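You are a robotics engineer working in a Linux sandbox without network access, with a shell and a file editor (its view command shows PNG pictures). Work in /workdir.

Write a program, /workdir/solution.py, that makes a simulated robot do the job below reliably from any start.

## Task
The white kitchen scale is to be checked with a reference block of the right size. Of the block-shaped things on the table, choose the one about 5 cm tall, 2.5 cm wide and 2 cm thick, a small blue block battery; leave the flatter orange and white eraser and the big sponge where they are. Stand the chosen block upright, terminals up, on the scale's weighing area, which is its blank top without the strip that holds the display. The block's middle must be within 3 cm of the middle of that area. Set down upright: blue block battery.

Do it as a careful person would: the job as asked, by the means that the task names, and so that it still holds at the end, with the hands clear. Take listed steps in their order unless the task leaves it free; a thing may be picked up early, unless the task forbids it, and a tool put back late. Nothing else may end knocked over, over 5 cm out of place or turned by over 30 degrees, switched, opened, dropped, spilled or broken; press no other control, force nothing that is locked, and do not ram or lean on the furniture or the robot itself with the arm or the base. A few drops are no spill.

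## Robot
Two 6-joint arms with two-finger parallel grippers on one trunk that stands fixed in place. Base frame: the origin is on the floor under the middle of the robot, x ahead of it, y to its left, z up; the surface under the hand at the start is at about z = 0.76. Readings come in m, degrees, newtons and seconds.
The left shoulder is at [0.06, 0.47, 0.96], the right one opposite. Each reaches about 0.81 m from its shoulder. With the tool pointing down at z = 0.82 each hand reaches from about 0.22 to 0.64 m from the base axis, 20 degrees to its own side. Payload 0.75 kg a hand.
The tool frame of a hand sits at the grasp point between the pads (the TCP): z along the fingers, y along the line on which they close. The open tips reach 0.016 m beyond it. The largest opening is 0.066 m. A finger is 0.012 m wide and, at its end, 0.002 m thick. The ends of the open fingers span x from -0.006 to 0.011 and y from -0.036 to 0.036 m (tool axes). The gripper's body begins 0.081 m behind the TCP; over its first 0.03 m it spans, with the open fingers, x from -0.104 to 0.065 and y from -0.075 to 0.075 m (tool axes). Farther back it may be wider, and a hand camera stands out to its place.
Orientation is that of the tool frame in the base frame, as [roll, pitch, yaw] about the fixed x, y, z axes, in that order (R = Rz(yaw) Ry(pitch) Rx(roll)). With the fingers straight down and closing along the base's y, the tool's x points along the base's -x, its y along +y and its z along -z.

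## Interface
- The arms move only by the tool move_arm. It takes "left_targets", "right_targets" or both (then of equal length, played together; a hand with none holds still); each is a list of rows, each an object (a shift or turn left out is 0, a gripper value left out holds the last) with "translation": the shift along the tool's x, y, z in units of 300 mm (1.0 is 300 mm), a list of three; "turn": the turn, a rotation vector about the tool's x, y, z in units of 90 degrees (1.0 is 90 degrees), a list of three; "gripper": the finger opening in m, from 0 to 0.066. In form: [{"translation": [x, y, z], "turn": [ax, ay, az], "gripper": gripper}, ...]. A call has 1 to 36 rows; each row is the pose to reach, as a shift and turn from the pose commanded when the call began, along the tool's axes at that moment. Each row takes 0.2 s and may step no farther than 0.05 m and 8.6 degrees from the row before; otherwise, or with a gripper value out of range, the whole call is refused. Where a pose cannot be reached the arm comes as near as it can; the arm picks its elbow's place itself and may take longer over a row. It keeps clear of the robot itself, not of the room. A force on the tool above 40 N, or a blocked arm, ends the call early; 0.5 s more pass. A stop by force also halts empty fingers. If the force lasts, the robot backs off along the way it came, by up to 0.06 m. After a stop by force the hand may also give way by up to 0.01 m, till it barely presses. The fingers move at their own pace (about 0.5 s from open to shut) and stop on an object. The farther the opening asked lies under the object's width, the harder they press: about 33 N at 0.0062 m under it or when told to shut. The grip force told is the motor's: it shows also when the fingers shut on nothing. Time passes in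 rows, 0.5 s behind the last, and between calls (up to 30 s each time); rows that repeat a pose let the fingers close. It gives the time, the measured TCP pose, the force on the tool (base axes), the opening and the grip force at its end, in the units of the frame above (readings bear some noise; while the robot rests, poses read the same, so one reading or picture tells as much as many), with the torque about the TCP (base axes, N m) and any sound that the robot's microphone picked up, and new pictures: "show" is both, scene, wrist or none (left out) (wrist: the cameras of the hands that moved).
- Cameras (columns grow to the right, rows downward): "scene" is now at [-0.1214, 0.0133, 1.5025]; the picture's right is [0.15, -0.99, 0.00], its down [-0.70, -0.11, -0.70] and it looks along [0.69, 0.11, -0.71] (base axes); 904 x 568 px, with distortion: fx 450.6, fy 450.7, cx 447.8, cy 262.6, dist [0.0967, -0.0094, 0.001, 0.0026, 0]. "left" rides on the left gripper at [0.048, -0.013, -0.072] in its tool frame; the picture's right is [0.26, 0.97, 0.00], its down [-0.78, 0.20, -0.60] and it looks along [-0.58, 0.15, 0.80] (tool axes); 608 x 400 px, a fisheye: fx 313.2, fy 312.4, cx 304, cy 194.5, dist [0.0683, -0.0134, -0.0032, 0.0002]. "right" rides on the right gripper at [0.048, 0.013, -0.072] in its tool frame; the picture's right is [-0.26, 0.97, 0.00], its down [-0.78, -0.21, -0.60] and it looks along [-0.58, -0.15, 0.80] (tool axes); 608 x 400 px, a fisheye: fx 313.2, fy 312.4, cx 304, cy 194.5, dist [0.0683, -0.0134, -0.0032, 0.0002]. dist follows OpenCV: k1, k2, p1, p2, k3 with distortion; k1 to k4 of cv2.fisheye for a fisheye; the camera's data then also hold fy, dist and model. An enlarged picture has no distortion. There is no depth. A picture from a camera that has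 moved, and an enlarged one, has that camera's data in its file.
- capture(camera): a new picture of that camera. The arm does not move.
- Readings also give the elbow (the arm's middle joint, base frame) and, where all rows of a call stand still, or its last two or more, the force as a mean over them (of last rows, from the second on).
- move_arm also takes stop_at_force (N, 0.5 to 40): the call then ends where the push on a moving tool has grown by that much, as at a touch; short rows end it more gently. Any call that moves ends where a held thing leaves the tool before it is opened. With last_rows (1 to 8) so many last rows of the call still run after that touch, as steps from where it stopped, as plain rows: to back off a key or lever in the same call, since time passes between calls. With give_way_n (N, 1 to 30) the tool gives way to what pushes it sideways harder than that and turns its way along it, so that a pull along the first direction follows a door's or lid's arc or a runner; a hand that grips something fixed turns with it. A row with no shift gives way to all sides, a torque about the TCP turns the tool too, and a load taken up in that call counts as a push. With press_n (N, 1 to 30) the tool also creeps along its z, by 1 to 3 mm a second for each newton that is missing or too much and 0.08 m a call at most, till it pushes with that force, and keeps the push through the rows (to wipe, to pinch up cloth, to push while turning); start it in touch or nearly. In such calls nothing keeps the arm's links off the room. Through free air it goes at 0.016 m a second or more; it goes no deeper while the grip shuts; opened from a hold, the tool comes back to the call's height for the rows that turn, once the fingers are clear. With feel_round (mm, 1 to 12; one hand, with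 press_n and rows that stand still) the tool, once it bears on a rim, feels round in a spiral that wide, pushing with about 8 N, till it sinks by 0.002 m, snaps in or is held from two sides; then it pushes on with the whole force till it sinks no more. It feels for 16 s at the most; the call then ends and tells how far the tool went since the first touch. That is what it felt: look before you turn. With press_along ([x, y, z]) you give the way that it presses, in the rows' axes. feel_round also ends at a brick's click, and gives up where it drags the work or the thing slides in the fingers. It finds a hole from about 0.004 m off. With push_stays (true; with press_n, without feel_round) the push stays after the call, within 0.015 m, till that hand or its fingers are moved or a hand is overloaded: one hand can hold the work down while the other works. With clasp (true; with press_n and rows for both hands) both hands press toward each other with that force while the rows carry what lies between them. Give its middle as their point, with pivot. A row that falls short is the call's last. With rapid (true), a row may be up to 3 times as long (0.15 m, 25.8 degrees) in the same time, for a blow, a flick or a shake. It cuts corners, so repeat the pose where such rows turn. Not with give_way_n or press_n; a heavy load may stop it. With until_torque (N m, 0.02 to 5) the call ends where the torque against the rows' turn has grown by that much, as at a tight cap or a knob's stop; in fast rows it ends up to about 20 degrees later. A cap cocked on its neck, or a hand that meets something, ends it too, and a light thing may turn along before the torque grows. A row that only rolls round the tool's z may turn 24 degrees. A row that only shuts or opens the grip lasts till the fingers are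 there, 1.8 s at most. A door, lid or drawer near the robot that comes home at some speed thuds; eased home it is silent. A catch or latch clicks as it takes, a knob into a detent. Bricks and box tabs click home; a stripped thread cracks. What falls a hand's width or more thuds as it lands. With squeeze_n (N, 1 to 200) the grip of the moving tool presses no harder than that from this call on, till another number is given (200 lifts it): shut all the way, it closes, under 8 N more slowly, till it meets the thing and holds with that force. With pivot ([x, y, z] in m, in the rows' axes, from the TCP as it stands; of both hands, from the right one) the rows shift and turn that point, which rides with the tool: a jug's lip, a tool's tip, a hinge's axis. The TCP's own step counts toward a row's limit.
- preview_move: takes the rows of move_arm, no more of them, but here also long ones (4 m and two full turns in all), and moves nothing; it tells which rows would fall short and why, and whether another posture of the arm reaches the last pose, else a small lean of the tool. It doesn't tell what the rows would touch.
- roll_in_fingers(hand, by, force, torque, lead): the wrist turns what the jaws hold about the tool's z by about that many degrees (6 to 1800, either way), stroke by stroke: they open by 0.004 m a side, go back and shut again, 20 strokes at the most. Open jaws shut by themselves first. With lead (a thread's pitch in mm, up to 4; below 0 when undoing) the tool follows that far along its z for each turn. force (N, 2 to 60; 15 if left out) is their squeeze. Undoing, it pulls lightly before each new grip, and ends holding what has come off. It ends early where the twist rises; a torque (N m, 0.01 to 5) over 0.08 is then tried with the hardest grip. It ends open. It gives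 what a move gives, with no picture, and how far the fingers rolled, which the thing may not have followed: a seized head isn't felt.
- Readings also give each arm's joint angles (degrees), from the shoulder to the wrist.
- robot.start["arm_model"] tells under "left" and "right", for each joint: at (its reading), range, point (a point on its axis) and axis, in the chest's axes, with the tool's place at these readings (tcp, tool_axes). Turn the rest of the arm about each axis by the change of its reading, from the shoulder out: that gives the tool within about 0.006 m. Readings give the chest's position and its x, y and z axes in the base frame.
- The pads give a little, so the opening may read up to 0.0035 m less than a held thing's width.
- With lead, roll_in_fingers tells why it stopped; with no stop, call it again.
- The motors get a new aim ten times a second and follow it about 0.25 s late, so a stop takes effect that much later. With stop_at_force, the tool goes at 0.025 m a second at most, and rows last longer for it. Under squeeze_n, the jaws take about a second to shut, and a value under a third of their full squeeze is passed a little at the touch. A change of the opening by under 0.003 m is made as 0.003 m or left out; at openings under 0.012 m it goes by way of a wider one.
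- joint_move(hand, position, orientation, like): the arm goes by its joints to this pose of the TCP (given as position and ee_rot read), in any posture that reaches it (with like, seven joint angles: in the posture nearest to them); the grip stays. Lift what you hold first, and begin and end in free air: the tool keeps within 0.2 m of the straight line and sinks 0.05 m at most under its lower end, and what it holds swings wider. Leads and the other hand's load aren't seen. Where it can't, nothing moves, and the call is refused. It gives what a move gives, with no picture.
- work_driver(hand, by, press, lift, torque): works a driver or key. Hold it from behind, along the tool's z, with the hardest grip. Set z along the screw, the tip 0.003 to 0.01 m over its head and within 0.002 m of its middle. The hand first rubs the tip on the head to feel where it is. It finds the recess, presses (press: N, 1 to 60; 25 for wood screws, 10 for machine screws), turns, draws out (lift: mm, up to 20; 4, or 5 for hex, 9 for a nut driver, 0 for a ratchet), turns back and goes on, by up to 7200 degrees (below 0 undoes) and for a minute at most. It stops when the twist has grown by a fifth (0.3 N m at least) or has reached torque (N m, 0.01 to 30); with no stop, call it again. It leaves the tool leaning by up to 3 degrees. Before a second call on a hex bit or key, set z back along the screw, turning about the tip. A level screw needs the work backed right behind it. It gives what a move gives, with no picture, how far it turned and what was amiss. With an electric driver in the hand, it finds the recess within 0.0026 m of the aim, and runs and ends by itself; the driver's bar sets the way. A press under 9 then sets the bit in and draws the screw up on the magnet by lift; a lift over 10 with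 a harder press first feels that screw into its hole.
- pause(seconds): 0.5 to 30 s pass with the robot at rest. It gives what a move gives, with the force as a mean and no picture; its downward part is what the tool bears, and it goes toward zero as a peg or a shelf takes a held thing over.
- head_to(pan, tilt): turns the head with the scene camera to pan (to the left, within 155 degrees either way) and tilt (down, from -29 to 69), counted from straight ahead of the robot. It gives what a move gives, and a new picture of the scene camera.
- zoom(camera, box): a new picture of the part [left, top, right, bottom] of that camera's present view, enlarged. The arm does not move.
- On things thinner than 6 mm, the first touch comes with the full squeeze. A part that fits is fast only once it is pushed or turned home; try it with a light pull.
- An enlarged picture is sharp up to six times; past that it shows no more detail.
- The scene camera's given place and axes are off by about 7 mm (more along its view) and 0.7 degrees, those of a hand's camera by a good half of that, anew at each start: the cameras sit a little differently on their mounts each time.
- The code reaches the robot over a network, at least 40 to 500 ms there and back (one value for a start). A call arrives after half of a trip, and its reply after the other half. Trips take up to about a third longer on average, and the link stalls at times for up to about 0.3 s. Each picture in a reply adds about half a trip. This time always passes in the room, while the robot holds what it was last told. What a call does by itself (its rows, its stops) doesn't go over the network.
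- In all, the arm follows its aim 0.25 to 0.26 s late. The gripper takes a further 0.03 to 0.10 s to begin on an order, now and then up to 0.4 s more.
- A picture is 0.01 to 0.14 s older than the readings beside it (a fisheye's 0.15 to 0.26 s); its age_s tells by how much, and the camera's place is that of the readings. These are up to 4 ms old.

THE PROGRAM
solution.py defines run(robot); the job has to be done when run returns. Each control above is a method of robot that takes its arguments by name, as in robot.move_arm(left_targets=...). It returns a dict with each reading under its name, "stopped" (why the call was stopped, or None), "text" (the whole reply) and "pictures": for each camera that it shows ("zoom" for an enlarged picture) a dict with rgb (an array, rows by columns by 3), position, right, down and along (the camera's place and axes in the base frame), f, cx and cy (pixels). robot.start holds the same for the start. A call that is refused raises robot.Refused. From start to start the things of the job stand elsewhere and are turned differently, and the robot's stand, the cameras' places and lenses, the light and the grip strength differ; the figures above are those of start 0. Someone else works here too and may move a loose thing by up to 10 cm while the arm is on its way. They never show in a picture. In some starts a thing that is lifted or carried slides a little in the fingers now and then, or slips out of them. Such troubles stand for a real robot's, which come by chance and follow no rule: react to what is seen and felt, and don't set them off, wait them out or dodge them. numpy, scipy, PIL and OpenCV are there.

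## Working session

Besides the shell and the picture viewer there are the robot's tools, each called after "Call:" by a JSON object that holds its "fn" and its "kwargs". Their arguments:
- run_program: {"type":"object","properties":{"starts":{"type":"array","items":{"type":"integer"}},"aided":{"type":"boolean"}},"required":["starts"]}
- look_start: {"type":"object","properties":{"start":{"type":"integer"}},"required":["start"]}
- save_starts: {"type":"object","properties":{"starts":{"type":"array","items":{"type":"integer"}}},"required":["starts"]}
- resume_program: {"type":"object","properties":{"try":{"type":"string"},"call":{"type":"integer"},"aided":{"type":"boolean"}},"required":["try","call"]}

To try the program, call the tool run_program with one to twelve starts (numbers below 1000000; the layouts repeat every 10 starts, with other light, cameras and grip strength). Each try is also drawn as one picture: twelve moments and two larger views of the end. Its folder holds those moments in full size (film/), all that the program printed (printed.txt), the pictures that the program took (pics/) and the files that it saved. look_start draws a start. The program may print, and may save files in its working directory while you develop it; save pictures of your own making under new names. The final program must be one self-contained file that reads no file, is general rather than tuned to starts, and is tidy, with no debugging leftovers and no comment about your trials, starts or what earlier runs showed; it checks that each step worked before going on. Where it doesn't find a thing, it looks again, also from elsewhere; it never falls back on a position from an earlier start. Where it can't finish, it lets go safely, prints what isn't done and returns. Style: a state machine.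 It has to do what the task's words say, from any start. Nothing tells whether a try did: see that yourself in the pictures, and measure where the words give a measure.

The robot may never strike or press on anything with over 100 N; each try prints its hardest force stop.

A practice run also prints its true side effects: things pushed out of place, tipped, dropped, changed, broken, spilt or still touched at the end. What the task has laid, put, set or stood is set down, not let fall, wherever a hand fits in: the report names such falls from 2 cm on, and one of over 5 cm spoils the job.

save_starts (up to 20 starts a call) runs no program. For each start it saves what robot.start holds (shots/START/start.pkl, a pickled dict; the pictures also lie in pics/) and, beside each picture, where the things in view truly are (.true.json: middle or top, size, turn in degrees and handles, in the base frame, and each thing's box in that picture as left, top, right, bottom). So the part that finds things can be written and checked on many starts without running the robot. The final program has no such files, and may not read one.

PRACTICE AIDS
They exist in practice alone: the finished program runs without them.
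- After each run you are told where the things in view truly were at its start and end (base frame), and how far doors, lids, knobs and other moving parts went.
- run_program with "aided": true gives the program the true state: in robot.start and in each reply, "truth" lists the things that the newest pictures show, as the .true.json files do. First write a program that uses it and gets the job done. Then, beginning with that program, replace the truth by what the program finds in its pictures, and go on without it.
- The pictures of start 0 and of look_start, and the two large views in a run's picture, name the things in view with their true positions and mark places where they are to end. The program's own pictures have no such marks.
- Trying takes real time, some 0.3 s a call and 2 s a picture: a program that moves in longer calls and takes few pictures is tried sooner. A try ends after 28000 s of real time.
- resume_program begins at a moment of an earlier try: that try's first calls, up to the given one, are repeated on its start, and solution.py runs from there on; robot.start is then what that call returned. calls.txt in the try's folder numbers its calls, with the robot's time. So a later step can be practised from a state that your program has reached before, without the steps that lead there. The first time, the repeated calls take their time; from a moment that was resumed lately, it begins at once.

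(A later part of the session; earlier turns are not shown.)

View /workdir/dev/sheet0.png

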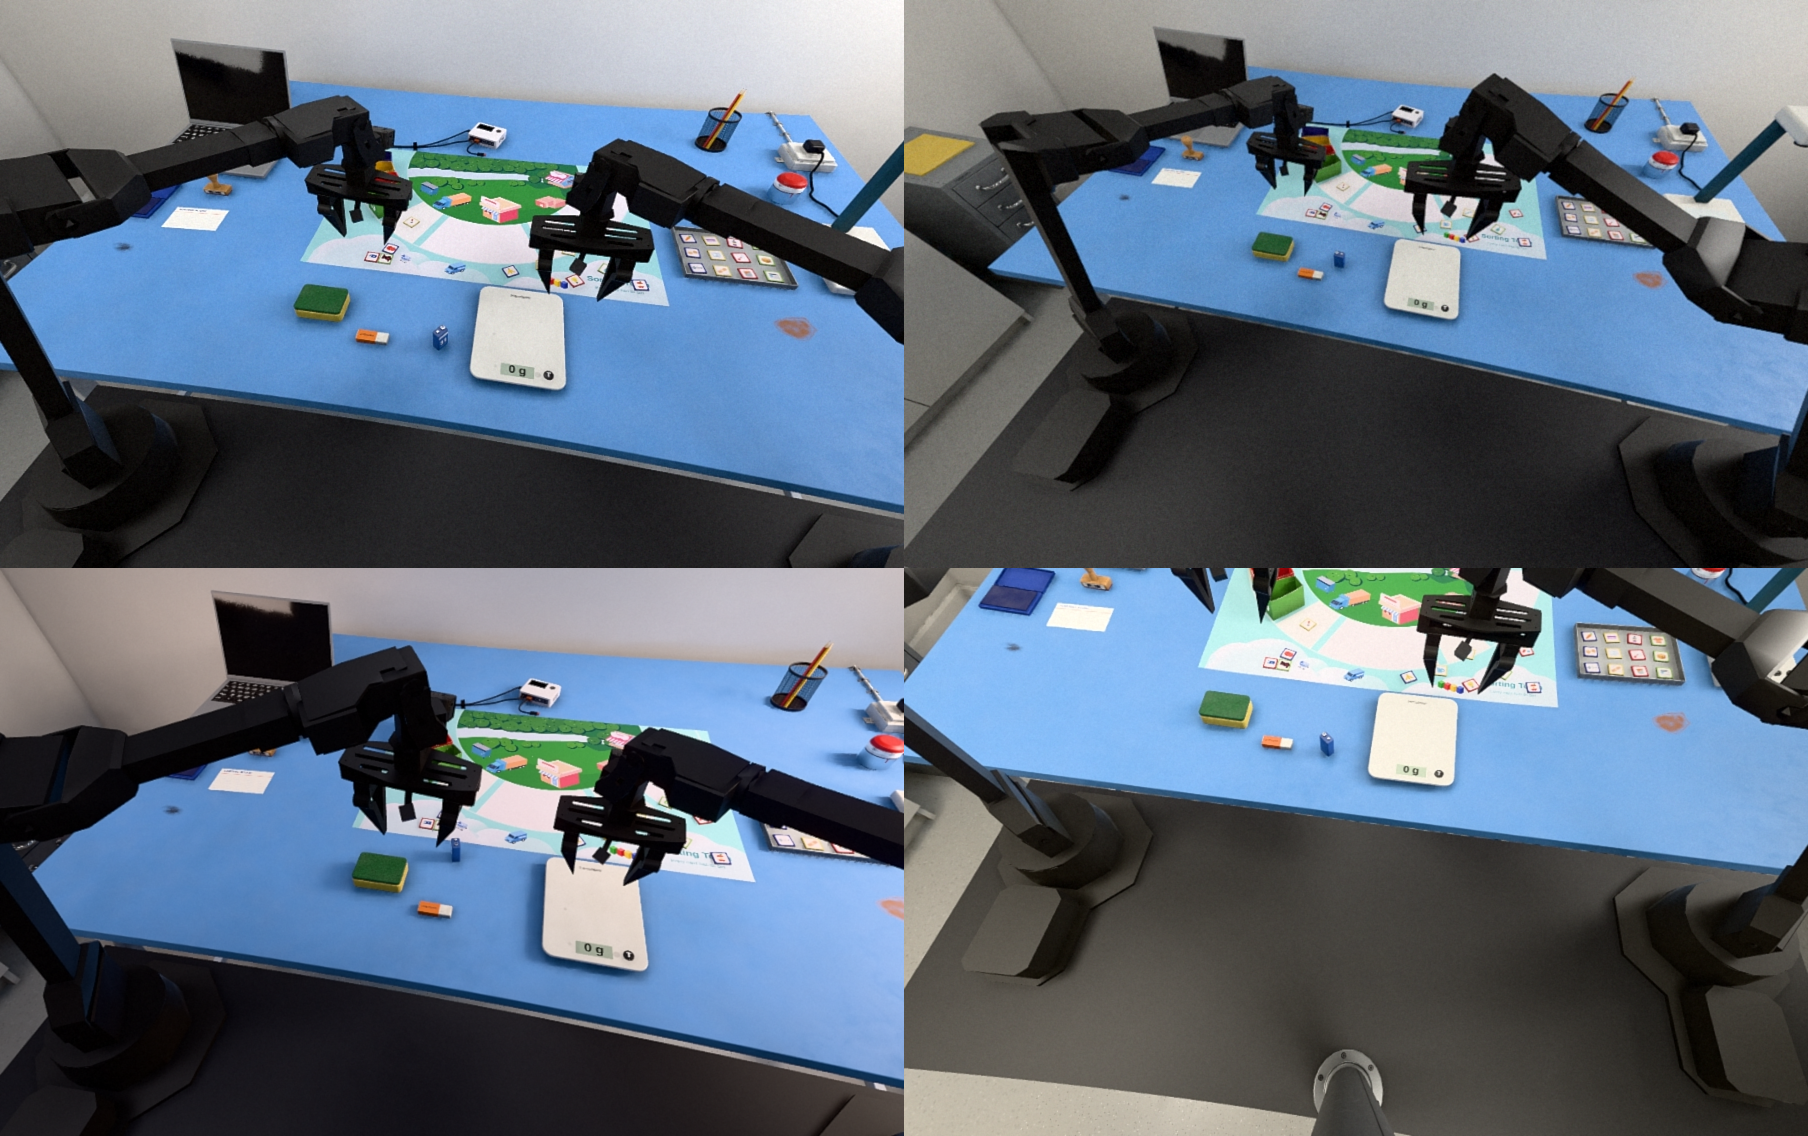

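View /workdir/dev/sheet4.png

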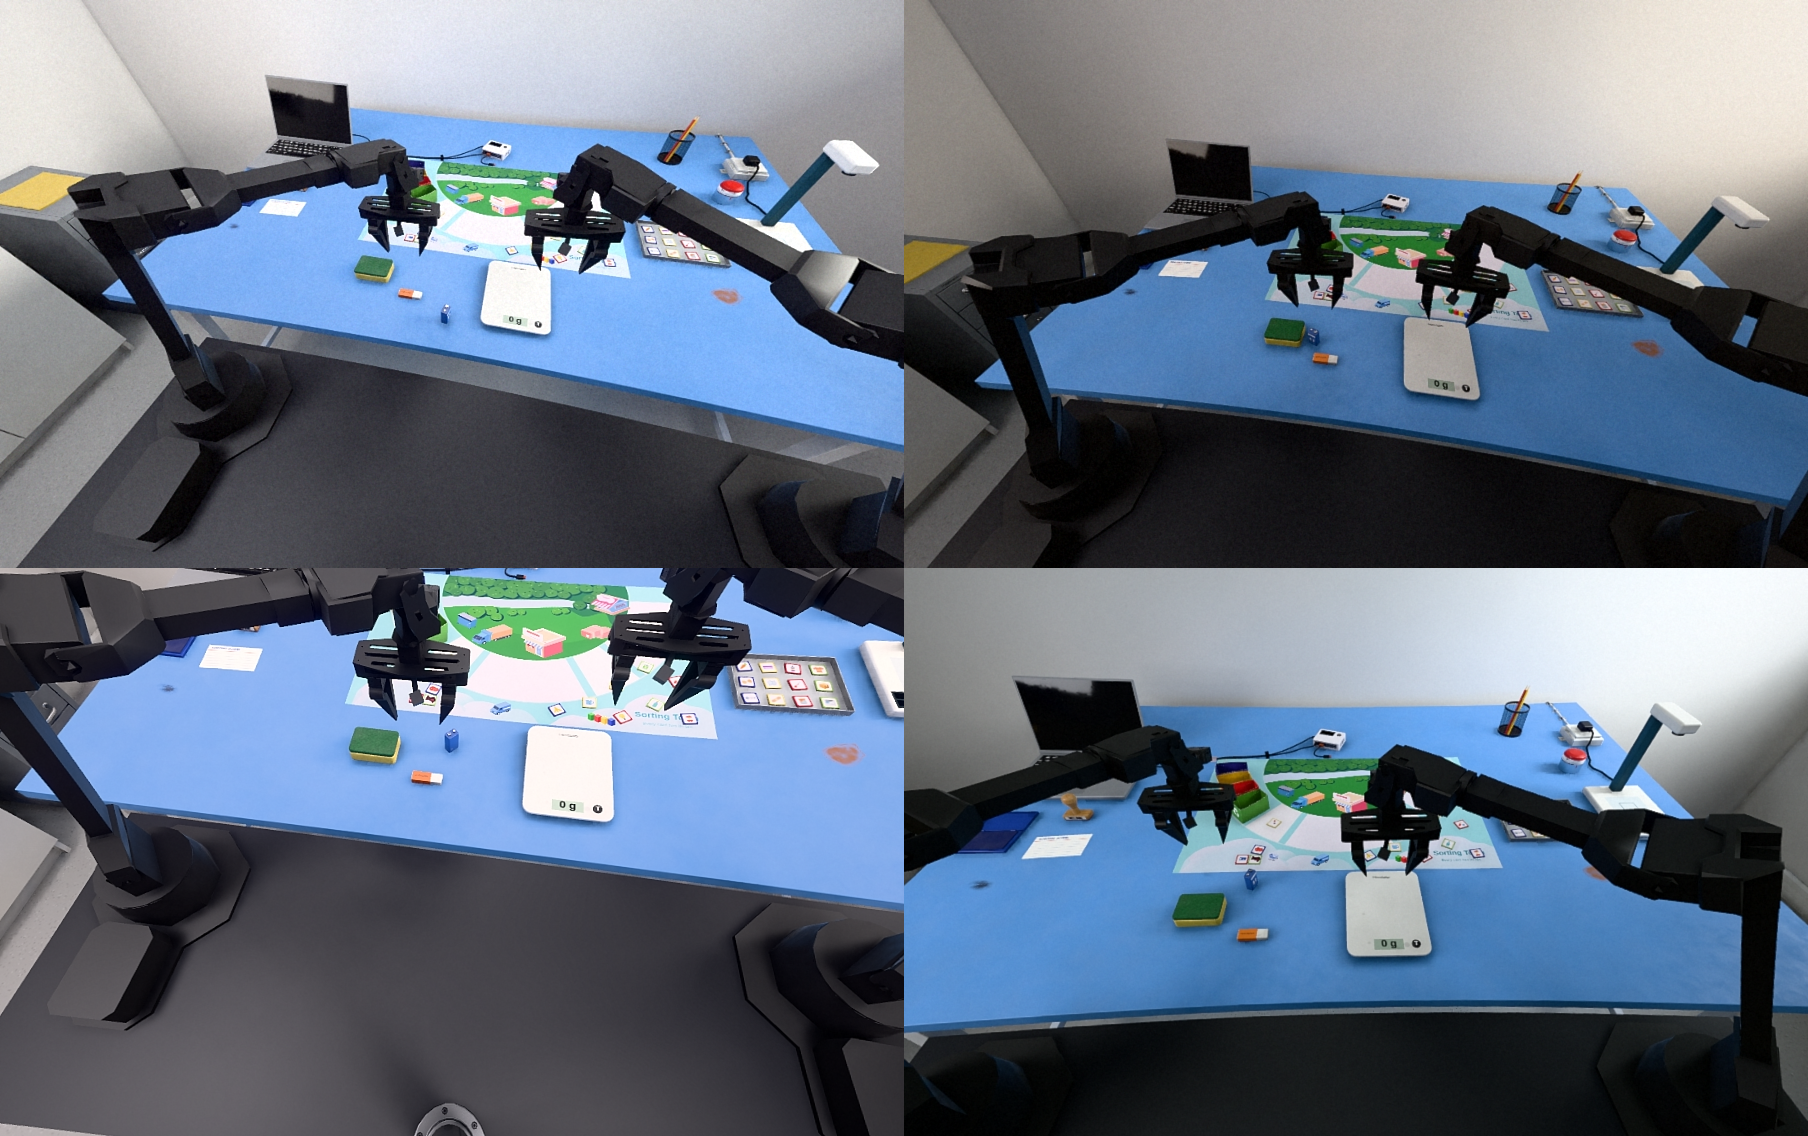

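View /workdir/dev/sheet8.png

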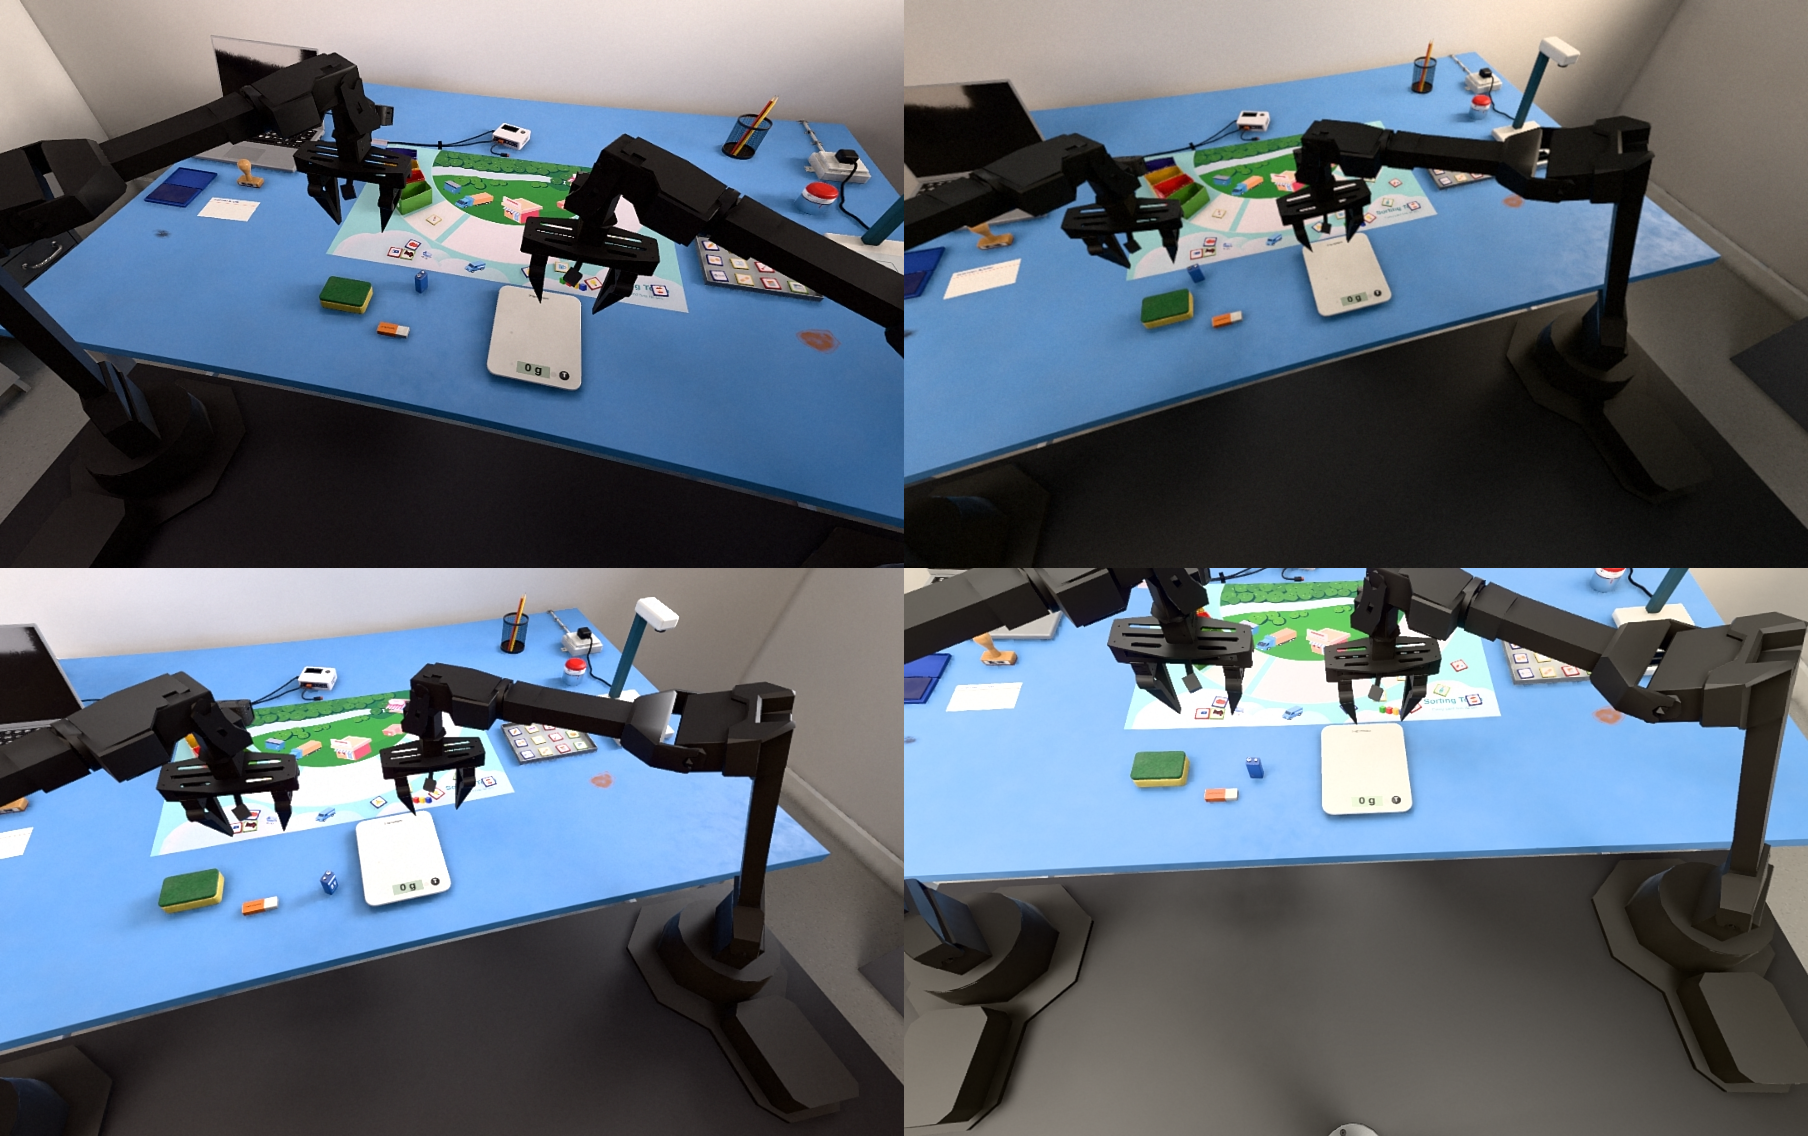

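```bash
cd /workdir; cat > dev/exp1.py <<'EOF'
import numpy as np, pickle
from scipy.spatial.transform import Rotation as Rot
LOG=[]
def pose(r,h): return np.array(r[h+'_position']), Rot.from_euler('xyz',r[h+'_ee_rot'],degrees=True).as_matrix()
def tool(az,tilt):
    return Rot.from_euler('z',az,degrees=True).as_matrix()@Rot.from_euler('y',-tilt,degrees=True).as_matrix()@np.diag([-1.,1,-1])
class A:
    def __init__(s,robot): s.robot=robot; s.last=robot.start
    def call(s,name,tag='',**kw):
        r=getattr(s.robot,name)(**kw)
        LOG.append((name,tag,{k:v for k,v in kw.items()},r))
        if 'left_position' in r: s.last=r
        return r
    def go(s,h,p,R,grip=None,step=0.03,tag='',**kw):
        p0,R0=pose(s.last,h)
        d=R0.T@(p-p0); w=Rot.from_matrix(R0.T@R).as_rotvec(degrees=True)
        n=int(max(1,np.ceil(np.linalg.norm(d)/step),np.ceil(np.linalg.norm(w)/7)))
        rows=[dict(translation=(d*k/n/0.3).tolist(),turn=(w*k/n/90).tolist()) for k in range(1,n+1)]
        if grip is not None:
            for r in rows: r['gripper']=grip
        r=s.call('move_arm',tag,**{h+'_targets':rows},**kw)
        p1,R1=pose(r,h)
        print(tag,'t',r['time_s'],'err',np.round((p1-p)*1000,1),np.round(Rot.from_matrix(R1@R.T).as_rotvec(degrees=True),1),'F',r[h+'_force'],'q',r[h+'_joint angles'],'gap',r[h+'_finger_gap'],r['stopped'])
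        return r
def find(r,name):
    t=r['truth']; t=t['things'] if isinstance(t,dict) else t
    return next((o for o in t if o['name']==name),None)
def run(robot):
    a=A(robot)
    try:
        b=find(robot.start,'block battery'); pan=find(robot.start,'kitchen scale pan')
        x0,y0,x1,y1=b['box']; cx,cy=(x0+x1)/2,(y0+y1)/2
        r=a.call('zoom','bat',camera='scene',box=[int(cx-60),int(cy-40),int(cx+60),int(cy+40)])
        print(r['text']); print({k:v for k,v in r['pictures']['zoom'].items() if k!='rgb'},r['pictures']['zoom']['rgb'].shape, list(r))
        c=np.array(b['centre']); az0=np.degrees(np.arctan2(c[1]-.47,c[0]-.06))
        az=az0+((b['yaw']-az0+45)%90-45)
        R=tool(az,45); g=c+[0,0,0.008]
        a.go('right',np.array([0.3,-0.35,1.0]),tool(0,0),tag='park')
        a.go('left',g-tool(az,10)[:,2]*0.14,tool(az,10),tag='view10',show='both')
        a.go('left',g-R[:,2]*0.12,R,tag='pre12',show='both')
        a.go('left',g-R[:,2]*0.06,R,tag='pre6',show='both')
        a.go('left',g-R[:,2]*0.06,R,tag='pre6b')
        r=a.go('left',g,R,tag='at',step=0.015,show='both')
        print(find(r,'block battery'))
        r=a.call('move_arm','close',left_targets=[dict(gripper=0.0)]*3,show='both'); print(r['text']); print(find(r,'block battery'))
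        r=a.go('left',g+[0,0,0.04],R,tag='lift',step=0.015,show='both'); print(find(r,'block battery'))
        t=np.array(pan['top'])+[0,0,0.032]; az2=np.degrees(np.arctan2(t[1]-.47,t[0]-.06)); R2=tool(az2,45)
        r=a.go('left',t+[0,0,0.022],R2,tag='over',step=0.02,show='both'); print(find(r,'block battery'))
        r=a.go('left',t+[0,0,0.015],R2,tag='over2',step=0.02,show='both'); print(find(r,'block battery'))
        for k in range(10):
            p,Rn=pose(a.last,'left'); d=Rn.T@np.array([0,0,-0.003])
            r=a.call('move_arm','down',left_targets=[dict(translation=(d/0.3).tolist())]); print(r['left_position'],r['left_force'],r['left_wrist_torque'],r['stopped'])
        r=a.call('move_arm','open',left_targets=[dict(gripper=0.066)]*3,show='both'); print(r['text']); print(find(r,'block battery'))
        p,Rn=pose(a.last,'left')
        r=a.go('left',p-Rn[:,2]*0.08,Rn,tag='back',step=0.02,show='both'); print(find(r,'block battery'))
    finally:
        pickle.dump(LOG,open('log.pkl','wb'))
EOF
cp dev/exp1.py solution.py
```

```text
(no output)
```

Call:
{"fn": "run_program", "kwargs": {"starts": [2], "aided": true}}

```text
start 2: the program crashed; ended at 0 s after 0 calls; force stops 0; side effects: none; picture: runs/002_start2/film.png
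truly, at the start (base frame, m): block battery middle [0.507, 0.115, 0.784], turned -164.0 degrees; kitchen scale pan top [0.438, -0.15, 0.778], turned -90.0 degrees; kitchen scale tare button middle [0.334, -0.205, 0.779], slid to -0.0 (shut 0.0, open 0.002); kitchen scale middle [0.42, -0.15, 0.769], turned -90.0 degrees; pencil eraser middle [0.37, 0.13, 0.766], turned -90.0 degrees; banana peel card middle [0.595, -0.125, 0.762], turned -59.0 degrees; sponge middle [0.43, 0.25, 0.776]; light bulb card middle [0.59, -0.265, 0.762], turned -57.0 degrees; cracked cup card middle [0.625, -0.195, 0.762], turned -89.0 degrees; bottle card middle [0.635, -0.335, 0.762], turned -119.0 degrees; teddy card middle [0.588, 0.161, 0.762], turned -92.0 degrees; toothbrush card middle [0.685, -0.255, 0.762], turned -99.0 degrees
truly, at the end (base frame, m): block battery middle [0.507, 0.115, 0.784], turned -164.0 degrees; kitchen scale pan top [0.438, -0.15, 0.778], turned -90.0 degrees; kitchen scale tare button middle [0.334, -0.205, 0.779], slid to -0.0 (shut 0.0, open 0.002); kitchen scale middle [0.42, -0.15, 0.769], turned -90.0 degrees; pencil eraser middle [0.37, 0.13, 0.766], turned -90.0 degrees; banana peel card middle [0.595, -0.125, 0.762], turned -59.0 degrees; sponge middle [0.43, 0.25, 0.776]; light bulb card middle [0.59, -0.265, 0.762], turned -57.0 degrees; cracked cup card middle [0.625, -0.195, 0.762], turned -89.0 degrees; bottle card middle [0.635, -0.335, 0.762], turned -119.0 degrees; teddy card middle [0.588, 0.161, 0.762], turned -92.0 degrees; toothbrush card middle [0.685, -0.255, 0.762], turned -99.0 degrees
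truly, parts that move: kitchen scale tare button slides from 0 (shut) to 2 (open) mm: -0 at the start, -0 to -0 on the way, -0 at the end
Traceback (most recent call last):
  File "solution.py", line 32, in run
    x0,y0,x1,y1=b['box']; cx,cy=(x0+x1)/2,(y0+y1)/2
                ~^^^^^^^
KeyError: 'box'
```

```bash
cd /workdir; python3 - <<'EOF'
s=open('dev/exp1.py').read()
s=s.replace("x0,y0,x1,y1=b['box']; cx,cy=(x0+x1)/2,(y0+y1)/2","P=robot.start['pictures']['scene']; d=np.array(b['centre'])-P['position']; cx=P['cx']+P['f']*(d@P['right'])/(d@P['along']); cy=P['cy']+P['f']*(d@P['down'])/(d@P['along'])")
open('dev/exp1.py','w').write(s)
EOF
cp dev/exp1.py solution.py
```

```text
(no output)
```

Call:
{"fn": "run_program", "kwargs": {"starts": [2], "aided": true}}

```text
start 2: the program ran to its end; ended at 32 s after 23 calls; force stops 0; side effects: none; picture: runs/003_start2/film.png
truly, at the start (base frame, m): block battery middle [0.507, 0.115, 0.784], turned -164.0 degrees; kitchen scale pan top [0.438, -0.15, 0.778], turned -90.0 degrees; kitchen scale tare button middle [0.334, -0.205, 0.779], slid to -0.0 (shut 0.0, open 0.002); kitchen scale middle [0.42, -0.15, 0.769], turned -90.0 degrees; pencil eraser middle [0.37, 0.13, 0.766], turned -90.0 degrees; banana peel card middle [0.595, -0.125, 0.762], turned -59.0 degrees; sponge middle [0.43, 0.25, 0.776]; light bulb card middle [0.59, -0.265, 0.762], turned -57.0 degrees; cracked cup card middle [0.625, -0.195, 0.762], turned -89.0 degrees; bottle card middle [0.635, -0.335, 0.762], turned -119.0 degrees; teddy card middle [0.588, 0.161, 0.762], turned -92.0 degrees; toothbrush card middle [0.685, -0.255, 0.762], turned -99.0 degrees
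truly, at the end (base frame, m): block battery middle [0.433, -0.151, 0.802], turned -152.0 degrees; kitchen scale pan top [0.437, -0.148, 0.778], turned -90.0 degrees; kitchen scale middle [0.419, -0.148, 0.769], turned -90.0 degrees; kitchen scale tare button middle [0.332, -0.203, 0.779], slid to -0.0 (shut 0.0, open 0.002); banana peel card middle [0.595, -0.125, 0.762], turned -59.0 degrees; pencil eraser middle [0.37, 0.13, 0.766], turned -90.0 degrees; cracked cup card middle [0.625, -0.195, 0.762], turned -89.0 degrees; light bulb card middle [0.59, -0.265, 0.762], turned -57.0 degrees; toothbrush card middle [0.685, -0.255, 0.762], turned -99.0 degrees; teddy card middle [0.588, 0.161, 0.762], turned -92.0 degrees; bottle card middle [0.635, -0.335, 0.762], turned -119.0 degrees; tomato card middle [0.622, 0.158, 0.762], turned -105.0 degrees; battery card middle [0.589, 0.192, 0.762], turned -91.0 degrees; sponge middle [0.43, 0.25, 0.776]; apple core card middle [0.6, -0.4, 0.762], turned -82.0 degrees; cigarette end card middle [0.725, 0.13, 0.762], turned -121.0 degrees
truly, parts that move: kitchen scale tare button slides from 0 (shut) to 2 (open) mm: -0 at the start, -0 to -0 on the way, -0 at the end
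.3 -0.7 22.4] [-0.6 -1.5 -0.4] F [-16.4, 27.4, 2.3] q [58.4, 60.8, 0.0, 41.1, -0.4, 31.8, -0.8] gap 0.0256 None
{'name': 'block battery', 'centre': [0.438, -0.15, 0.85], 'size': [0.026, 0.018, 0.048], 'yaw': -153.0, 'tilt': 4, 'foot_top_z': [0.825, 0.875]}
over2 t 19.3 err [ 0.6 -1.4  5.9] [-0.3 -0.7  0.3] F [4.2, -5.4, 4.8] q [58.8, 62.8, 0.0, 41.3, -1.2, 30.4, 1.0] gap 0.0256 None
{'name': 'block battery', 'centre': [0.434, -0.151, 0.827], 'size': [0.026, 0.018, 0.048], 'yaw': -152.0, 'tilt': 3, 'foot_top_z': [0.802, 0.852]}
[0.4387, -0.1513, 0.8279] [2.0, -2.2, 5.3] [0.41, 0.3, -0.01] None
[0.4379, -0.1507, 0.8221] [-9.8, 18.4, 3.9] [0.15, 0.07, 0.01] None
[0.4383, -0.1508, 0.82] [4.8, -9.0, 4.1] [0.4, 0.32, 0.01] None
[0.4376, -0.1501, 0.8161] [-6.9, 11.9, 5.7] [0.37, 0.29, 0.03] None
[0.4376, -0.1499, 0.8125] [-8.6, 15.2, 5.5] [0.4, 0.35, 0.04] None
[0.4375, -0.1498, 0.8081] [-11.1, 19.9, 5.3] [0.34, 0.28, 0.04] None
[0.4379, -0.1508, 0.8077] [-3.6, 8.7, 4.6] [0.44, 0.26, 0.0] None
[0.438, -0.1514, 0.8073] [-3.2, 6.5, 7.6] [0.39, 0.32, -0.01] None
[0.4384, -0.152, 0.8072] [-10.8, 19.1, 8.1] [0.43, 0.32, 0.02] None
[0.4388, -0.1525, 0.8072] [-13.4, 23.7, 10.8] [0.52, 0.34, 0.0] None
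time_s: 29.6
left_position: [0.4379, -0.1516, 0.8001]
left_ee_rot: [179.6, 45.5, 121.4]
left_force: [-15.9, 26.5, 6.4]
left_mean force: [-13.49, 23.61, 6.56]
left_wrist_torque: [-0.22, -0.06, -0.05]
left_finger_gap: 0.0653
left_finger_force: 0.0
left_joint angles: [58.9, 66.0, 0.0, 41.0, -1.3, 27.6, 1.3]
left_elbow: [0.2142, 0.2149, 1.028]
right_position: [0.2988, -0.3496, 0.9991]
right_ee_rot: [179.5, -0.5, 179.8]
right_force: [4.8, 2.6, -0.5]
right_mean force: [3.84, 2.4, -0.7]
right_wrist_torque: [-0.02, -0.07, 0.0]
right_finger_gap: 0.0659
right_finger_force: 0.0
right_joint angles: [26.3, -15.8, 0.0, 118.5, 0.6, 77.5, 26.3]
right_elbow: [0.0381, -0.4809, 1.2649]
left joints allow a turn about the tool's z of: [170.0, -170.0]
chest position: [0.0, 0.0001, 0.96]
chest axes: [[1.0, 0.0, 0.0], [0.0, 1.0, 0.0], [0.0, 0.0, 1.0]]
head pan, tilt: [10.6, 46.2]
{'name': 'block battery', 'centre': [0.434, -0.152, 0.802], 'size': [0.026, 0.018, 0.048], 'yaw': -151.0, 'tilt': 0, 'foot_top_z': [0.778, 0.826]}
back t 31.3 err [ -1.8   3.4 -29.4] [1.8 1.4 0.2] F [13.8, -21.6, -5.9] q [58.9, 48.8, 0.0, 69.1, -1.9, 19.0, 2.3] gap 0.0656 None
{'name': 'block battery', 'centre': [0.433, -0.151, 0.802], 'size': [0.026, 0.018, 0.048], 'yaw': -152.0, 'tilt': 0, 'foot_top_z': [0.778, 0.826]}
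```

```bash
cd /workdir; ls runs/003_start2 runs/003_start2/pics | tr '\n' ' '; grep -v '^right_\|^chest\|^head' runs/003_start2/printed.txt | head -32
```

```text
runs/003_start2: calls.txt film film.png log.pkl pics printed.txt solution.py  runs/003_start2/pics: 000_left.json 000_left.png 000_right.json 000_right.png 000_scene.json 000_scene.png 001_zoom.json 001_zoom.png 003_left.json 003_left.png 003_scene.json 003_scene.png 004_left.json 004_left.png 004_scene.json 004_scene.png 005_left.json 005_left.png 005_scene.json 005_scene.png 007_left.json 007_left.png 007_scene.json 007_scene.png 008_left.json 008_left.png 008_scene.json 008_scene.png 009_left.json 009_left.png 009_scene.json 009_scene.png 010_left.json 010_left.png 010_scene.json 010_scene.png 011_left.json 011_left.png 011_scene.json 011_scene.png 023_left.json 023_left.png 023_scene.json 023_scene.png 024_left.json 024_left.png 024_scene.json 024_scene.png 7.15 times; it has an f, cx and cy of its own
{'position': array([-0.1225,  0.0159,  1.5014]), 'right': array([ 0.1841, -0.9829,  0.    ]), 'down': array([-0.7097, -0.1329, -0.6918]), 'along': array([ 0.68  ,  0.1274, -0.7221]), 'f': 3430.1, 'cx': 386.8, 'cy': 161.1, 'age_s': 0.041} (571, 904, 3) ['stopped', 'text', '7.15 times; it has an f, cx and cy of its own', 'truth', 'pictures']
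park t 2.7 err [ 1.3  3.1 -0.6] [ 0.4  0.2 -0.1] F [10.2, 5.3, 2.0] q [26.6, -15.2, 0.0, 118.0, 0.5, 77.3, 26.5] gap 0.0659 None
view10 t 5.6 err [-2.6 -0.9  3. ] [-0.2  0.3  0. ] F [-18.6, 12.9, -3.4] q [34.8, 36.1, 0.0, 61.1, 6.8, 75.2, -40.4] gap 0.0659 None
pre12 t 7.5 err [  0.1  -2.8 -14.4] [ 0.7  1.2 -0.8] F [15.0, -4.8, -5.9] q [20.0, 26.5, 0.0, 104.2, 63.1, 40.1, -101.7] gap 0.0659 None
pre6 t 8.7 err [ 1.3  4.2 14.8] [-1.1 -1.   0.7] F [-12.1, 6.7, 4.9] q [23.6, 31.0, 0.0, 100.7, 69.6, 35.6, -105.0] gap 0.0659 None
pre6b t 9.8 err [-0.  -1.1  0.7] [-0.2 -0.1  0.3] F [-13.2, 7.2, 4.9] q [24.4, 33.1, 0.0, 99.5, 69.0, 35.1, -104.3] gap 0.0659 None
at t 11.2 err [-0.2  2.  -0.1] [ 0.2  0.1 -0.4] F [-13.3, 8.5, 6.1] q [28.0, 42.5, 0.0, 91.2, 70.8, 32.8, -104.2] gap 0.0659 None
{'name': 'block battery', 'centre': [0.507, 0.115, 0.784], 'size': [0.026, 0.018, 0.048], 'yaw': -164.0, 'tilt': 0, 'foot_top_z': [0.76, 0.808]}
time_s: 12.9
left_position: [0.5079, 0.1157, 0.7914]
left_ee_rot: [179.5, 44.7, 105.5]
left_force: [-0.9, 2.8, 5.4]
left_mean force: [-6.02, 5.01, 5.39]
left_wrist_torque: [-0.11, 0.27, -0.42]
left_finger_gap: 0.0256
left_finger_force: 32.6
left_joint angles: [28.2, 42.6, 0.0, 91.0, 70.8, 32.1, -104.1]
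left_elbow: [0.278, 0.3529, 1.1401]
left joints allow a turn about the tool's z of: [70.0, -280.0]
{'name': 'block battery', 'centre': [0.5, 0.114, 0.784], 'size': [0.026, 0.018, 0.048], 'yaw': -170.0, 'tilt': 0, 'foot_top_z': [0.76, 0.809]}
lift t 14.4 err [ -2.6   2.5 -23.6] [1.1 1.8 0.3] F [6.8, -3.7, -10.3] q [28.3, 40.1, 0.0, 91.1, 64.5, 33.7, -96.1] gap 0.0256 None
{'name': 'block battery', 'centre': [0.497, 0.117, 0.801], 'size': [0.026, 0.018, 0.048], 'yaw': -169.0, 'tilt': 2, 'foot_top_z': [0.776, 0.826]}
over t 18.0 err [ 4.3 -0.7 22.4] [-0.6 -1.5 -0.4] F [-16.4, 27.4, 2.3] q [58.4, 60.8, 0.0, 41.1, -0.4, 31.8, -0.8] gap 0.0256 None
{'name': 'block battery', 'centre': [0.438, -0.15, 0.85], 'size': [0.026, 0.018, 0.048], 'yaw': -153.0, 'tilt': 4, 'foot_top_z': [0.825, 0.875]}
over2 t 19.3 err [ 0.6 -1.4  5.9] [-0.3 -0.7  0.3] F [4.2, -5.4, 4.8] q [58.8, 62.8, 0.0, 41.3, -1.2, 30.4, 1.0] gap 0.0256 None
{'name': 'block battery', 'centre': [0.434, -0.151, 0.827], 'size': [0.026, 0.018, 0.048], 'yaw': -152.0, 'tilt': 3, 'foot_top_z': [0.802, 0.852]}
[0.4387, -0.1513, 0.8279] [2.0, -2.2, 5.3] [0.41, 0.3, -0.01] None
[0.4379, -0.1507, 0.8221] [-9.8, 18.4, 3.9] [0.15, 0.07, 0.01] None
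[0.4383, -0.1508, 0.82] [4.8, -9.0, 4.1] [0.4, 0.32, 0.01] None
[0.4376, -0.1501, 0.8161] [-6.9, 11.9, 5.7] [0.37, 0.29, 0.03] None
[0.4376, -0.1499, 0.8125] [-8.6, 15.2, 5.5] [0.4, 0.35, 0.04] None
```

View /workdir/runs/003_start2/film.png

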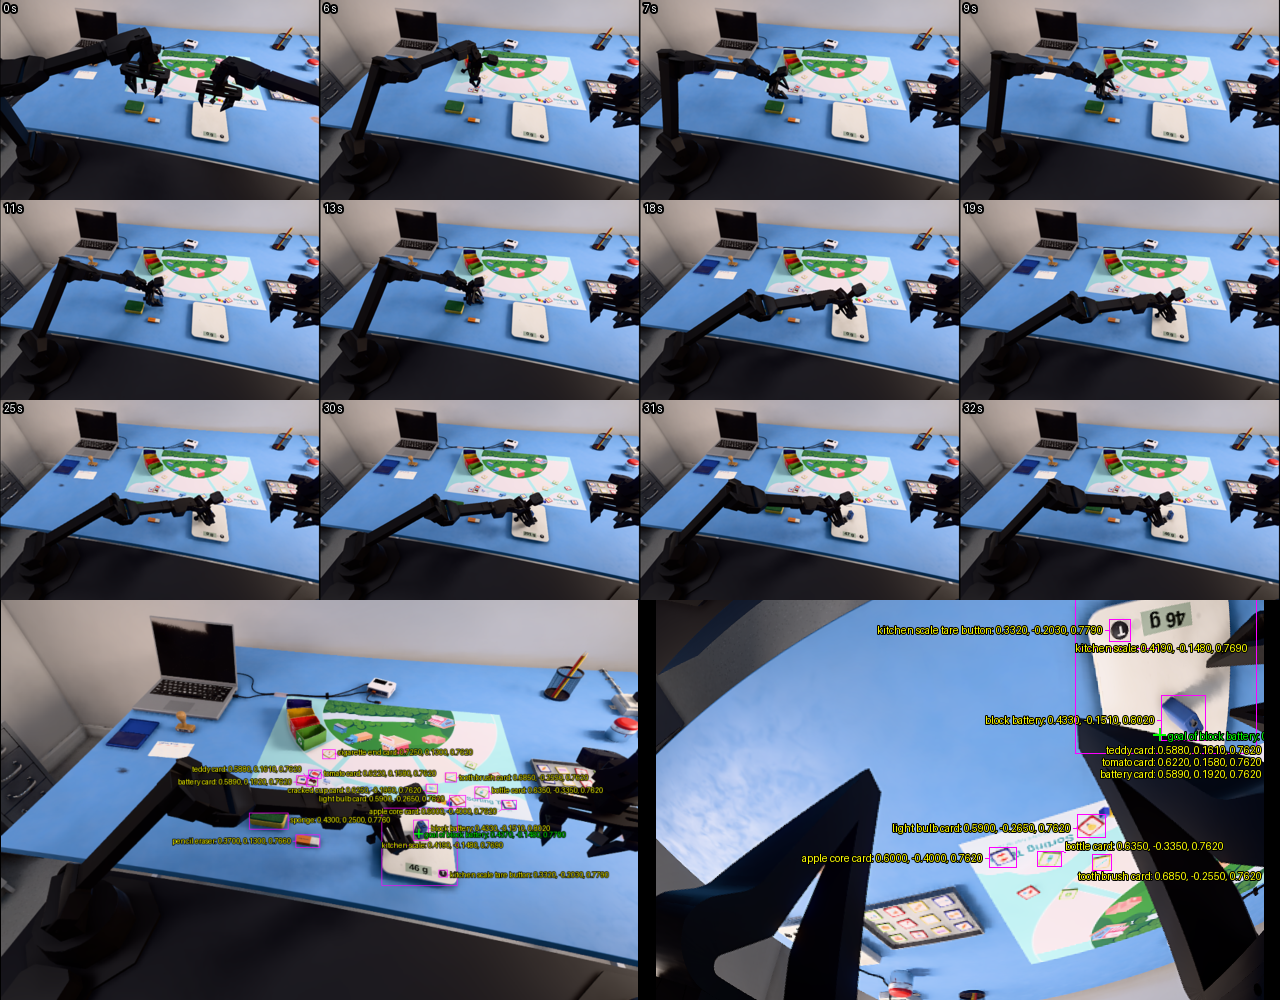

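```bash
cd /workdir; cat > dev/sheet.py <<'EOF'
import sys,numpy as np
from PIL import Image, ImageDraw
def sheet(ims,out,cols=3,w=608,labels=None):
    ims=[Image.open(i).convert('RGB') if isinstance(i,str) else Image.fromarray(i) for i in ims]
    ims=[i.resize((w,int(i.height*w/i.width)),Image.LANCZOS) for i in ims]
    h=max(i.height for i in ims); rows=-(-len(ims)//cols)
    o=Image.new('RGB',(w*cols,h*rows))
    for k,i in enumerate(ims):
        o.paste(i,((k%cols)*w,(k//cols)*h))
        if labels: ImageDraw.Draw(o).text(((k%cols)*w+3,(k//cols)*h+3),str(labels[k]),fill=(255,255,0),stroke_width=1,stroke_fill=(0,0,0))
    o.save(out)
if __name__=='__main__':
    sheet(sys.argv[4:],sys.argv[1],int(sys.argv[2]),int(sys.argv[3]),[a.split('/')[-1] for a in sys.argv[4:]])
EOF
p=runs/003_start2/pics; python3 dev/sheet.py dev/a.png 3 608 $p/001_zoom.png $p/003_left.png $p/004_left.png $p/005_left.png $p/007_left.png $p/008_left.png $p/011_left.png $p/023_left.png $p/024_left.png
```

```text
(no output)
```

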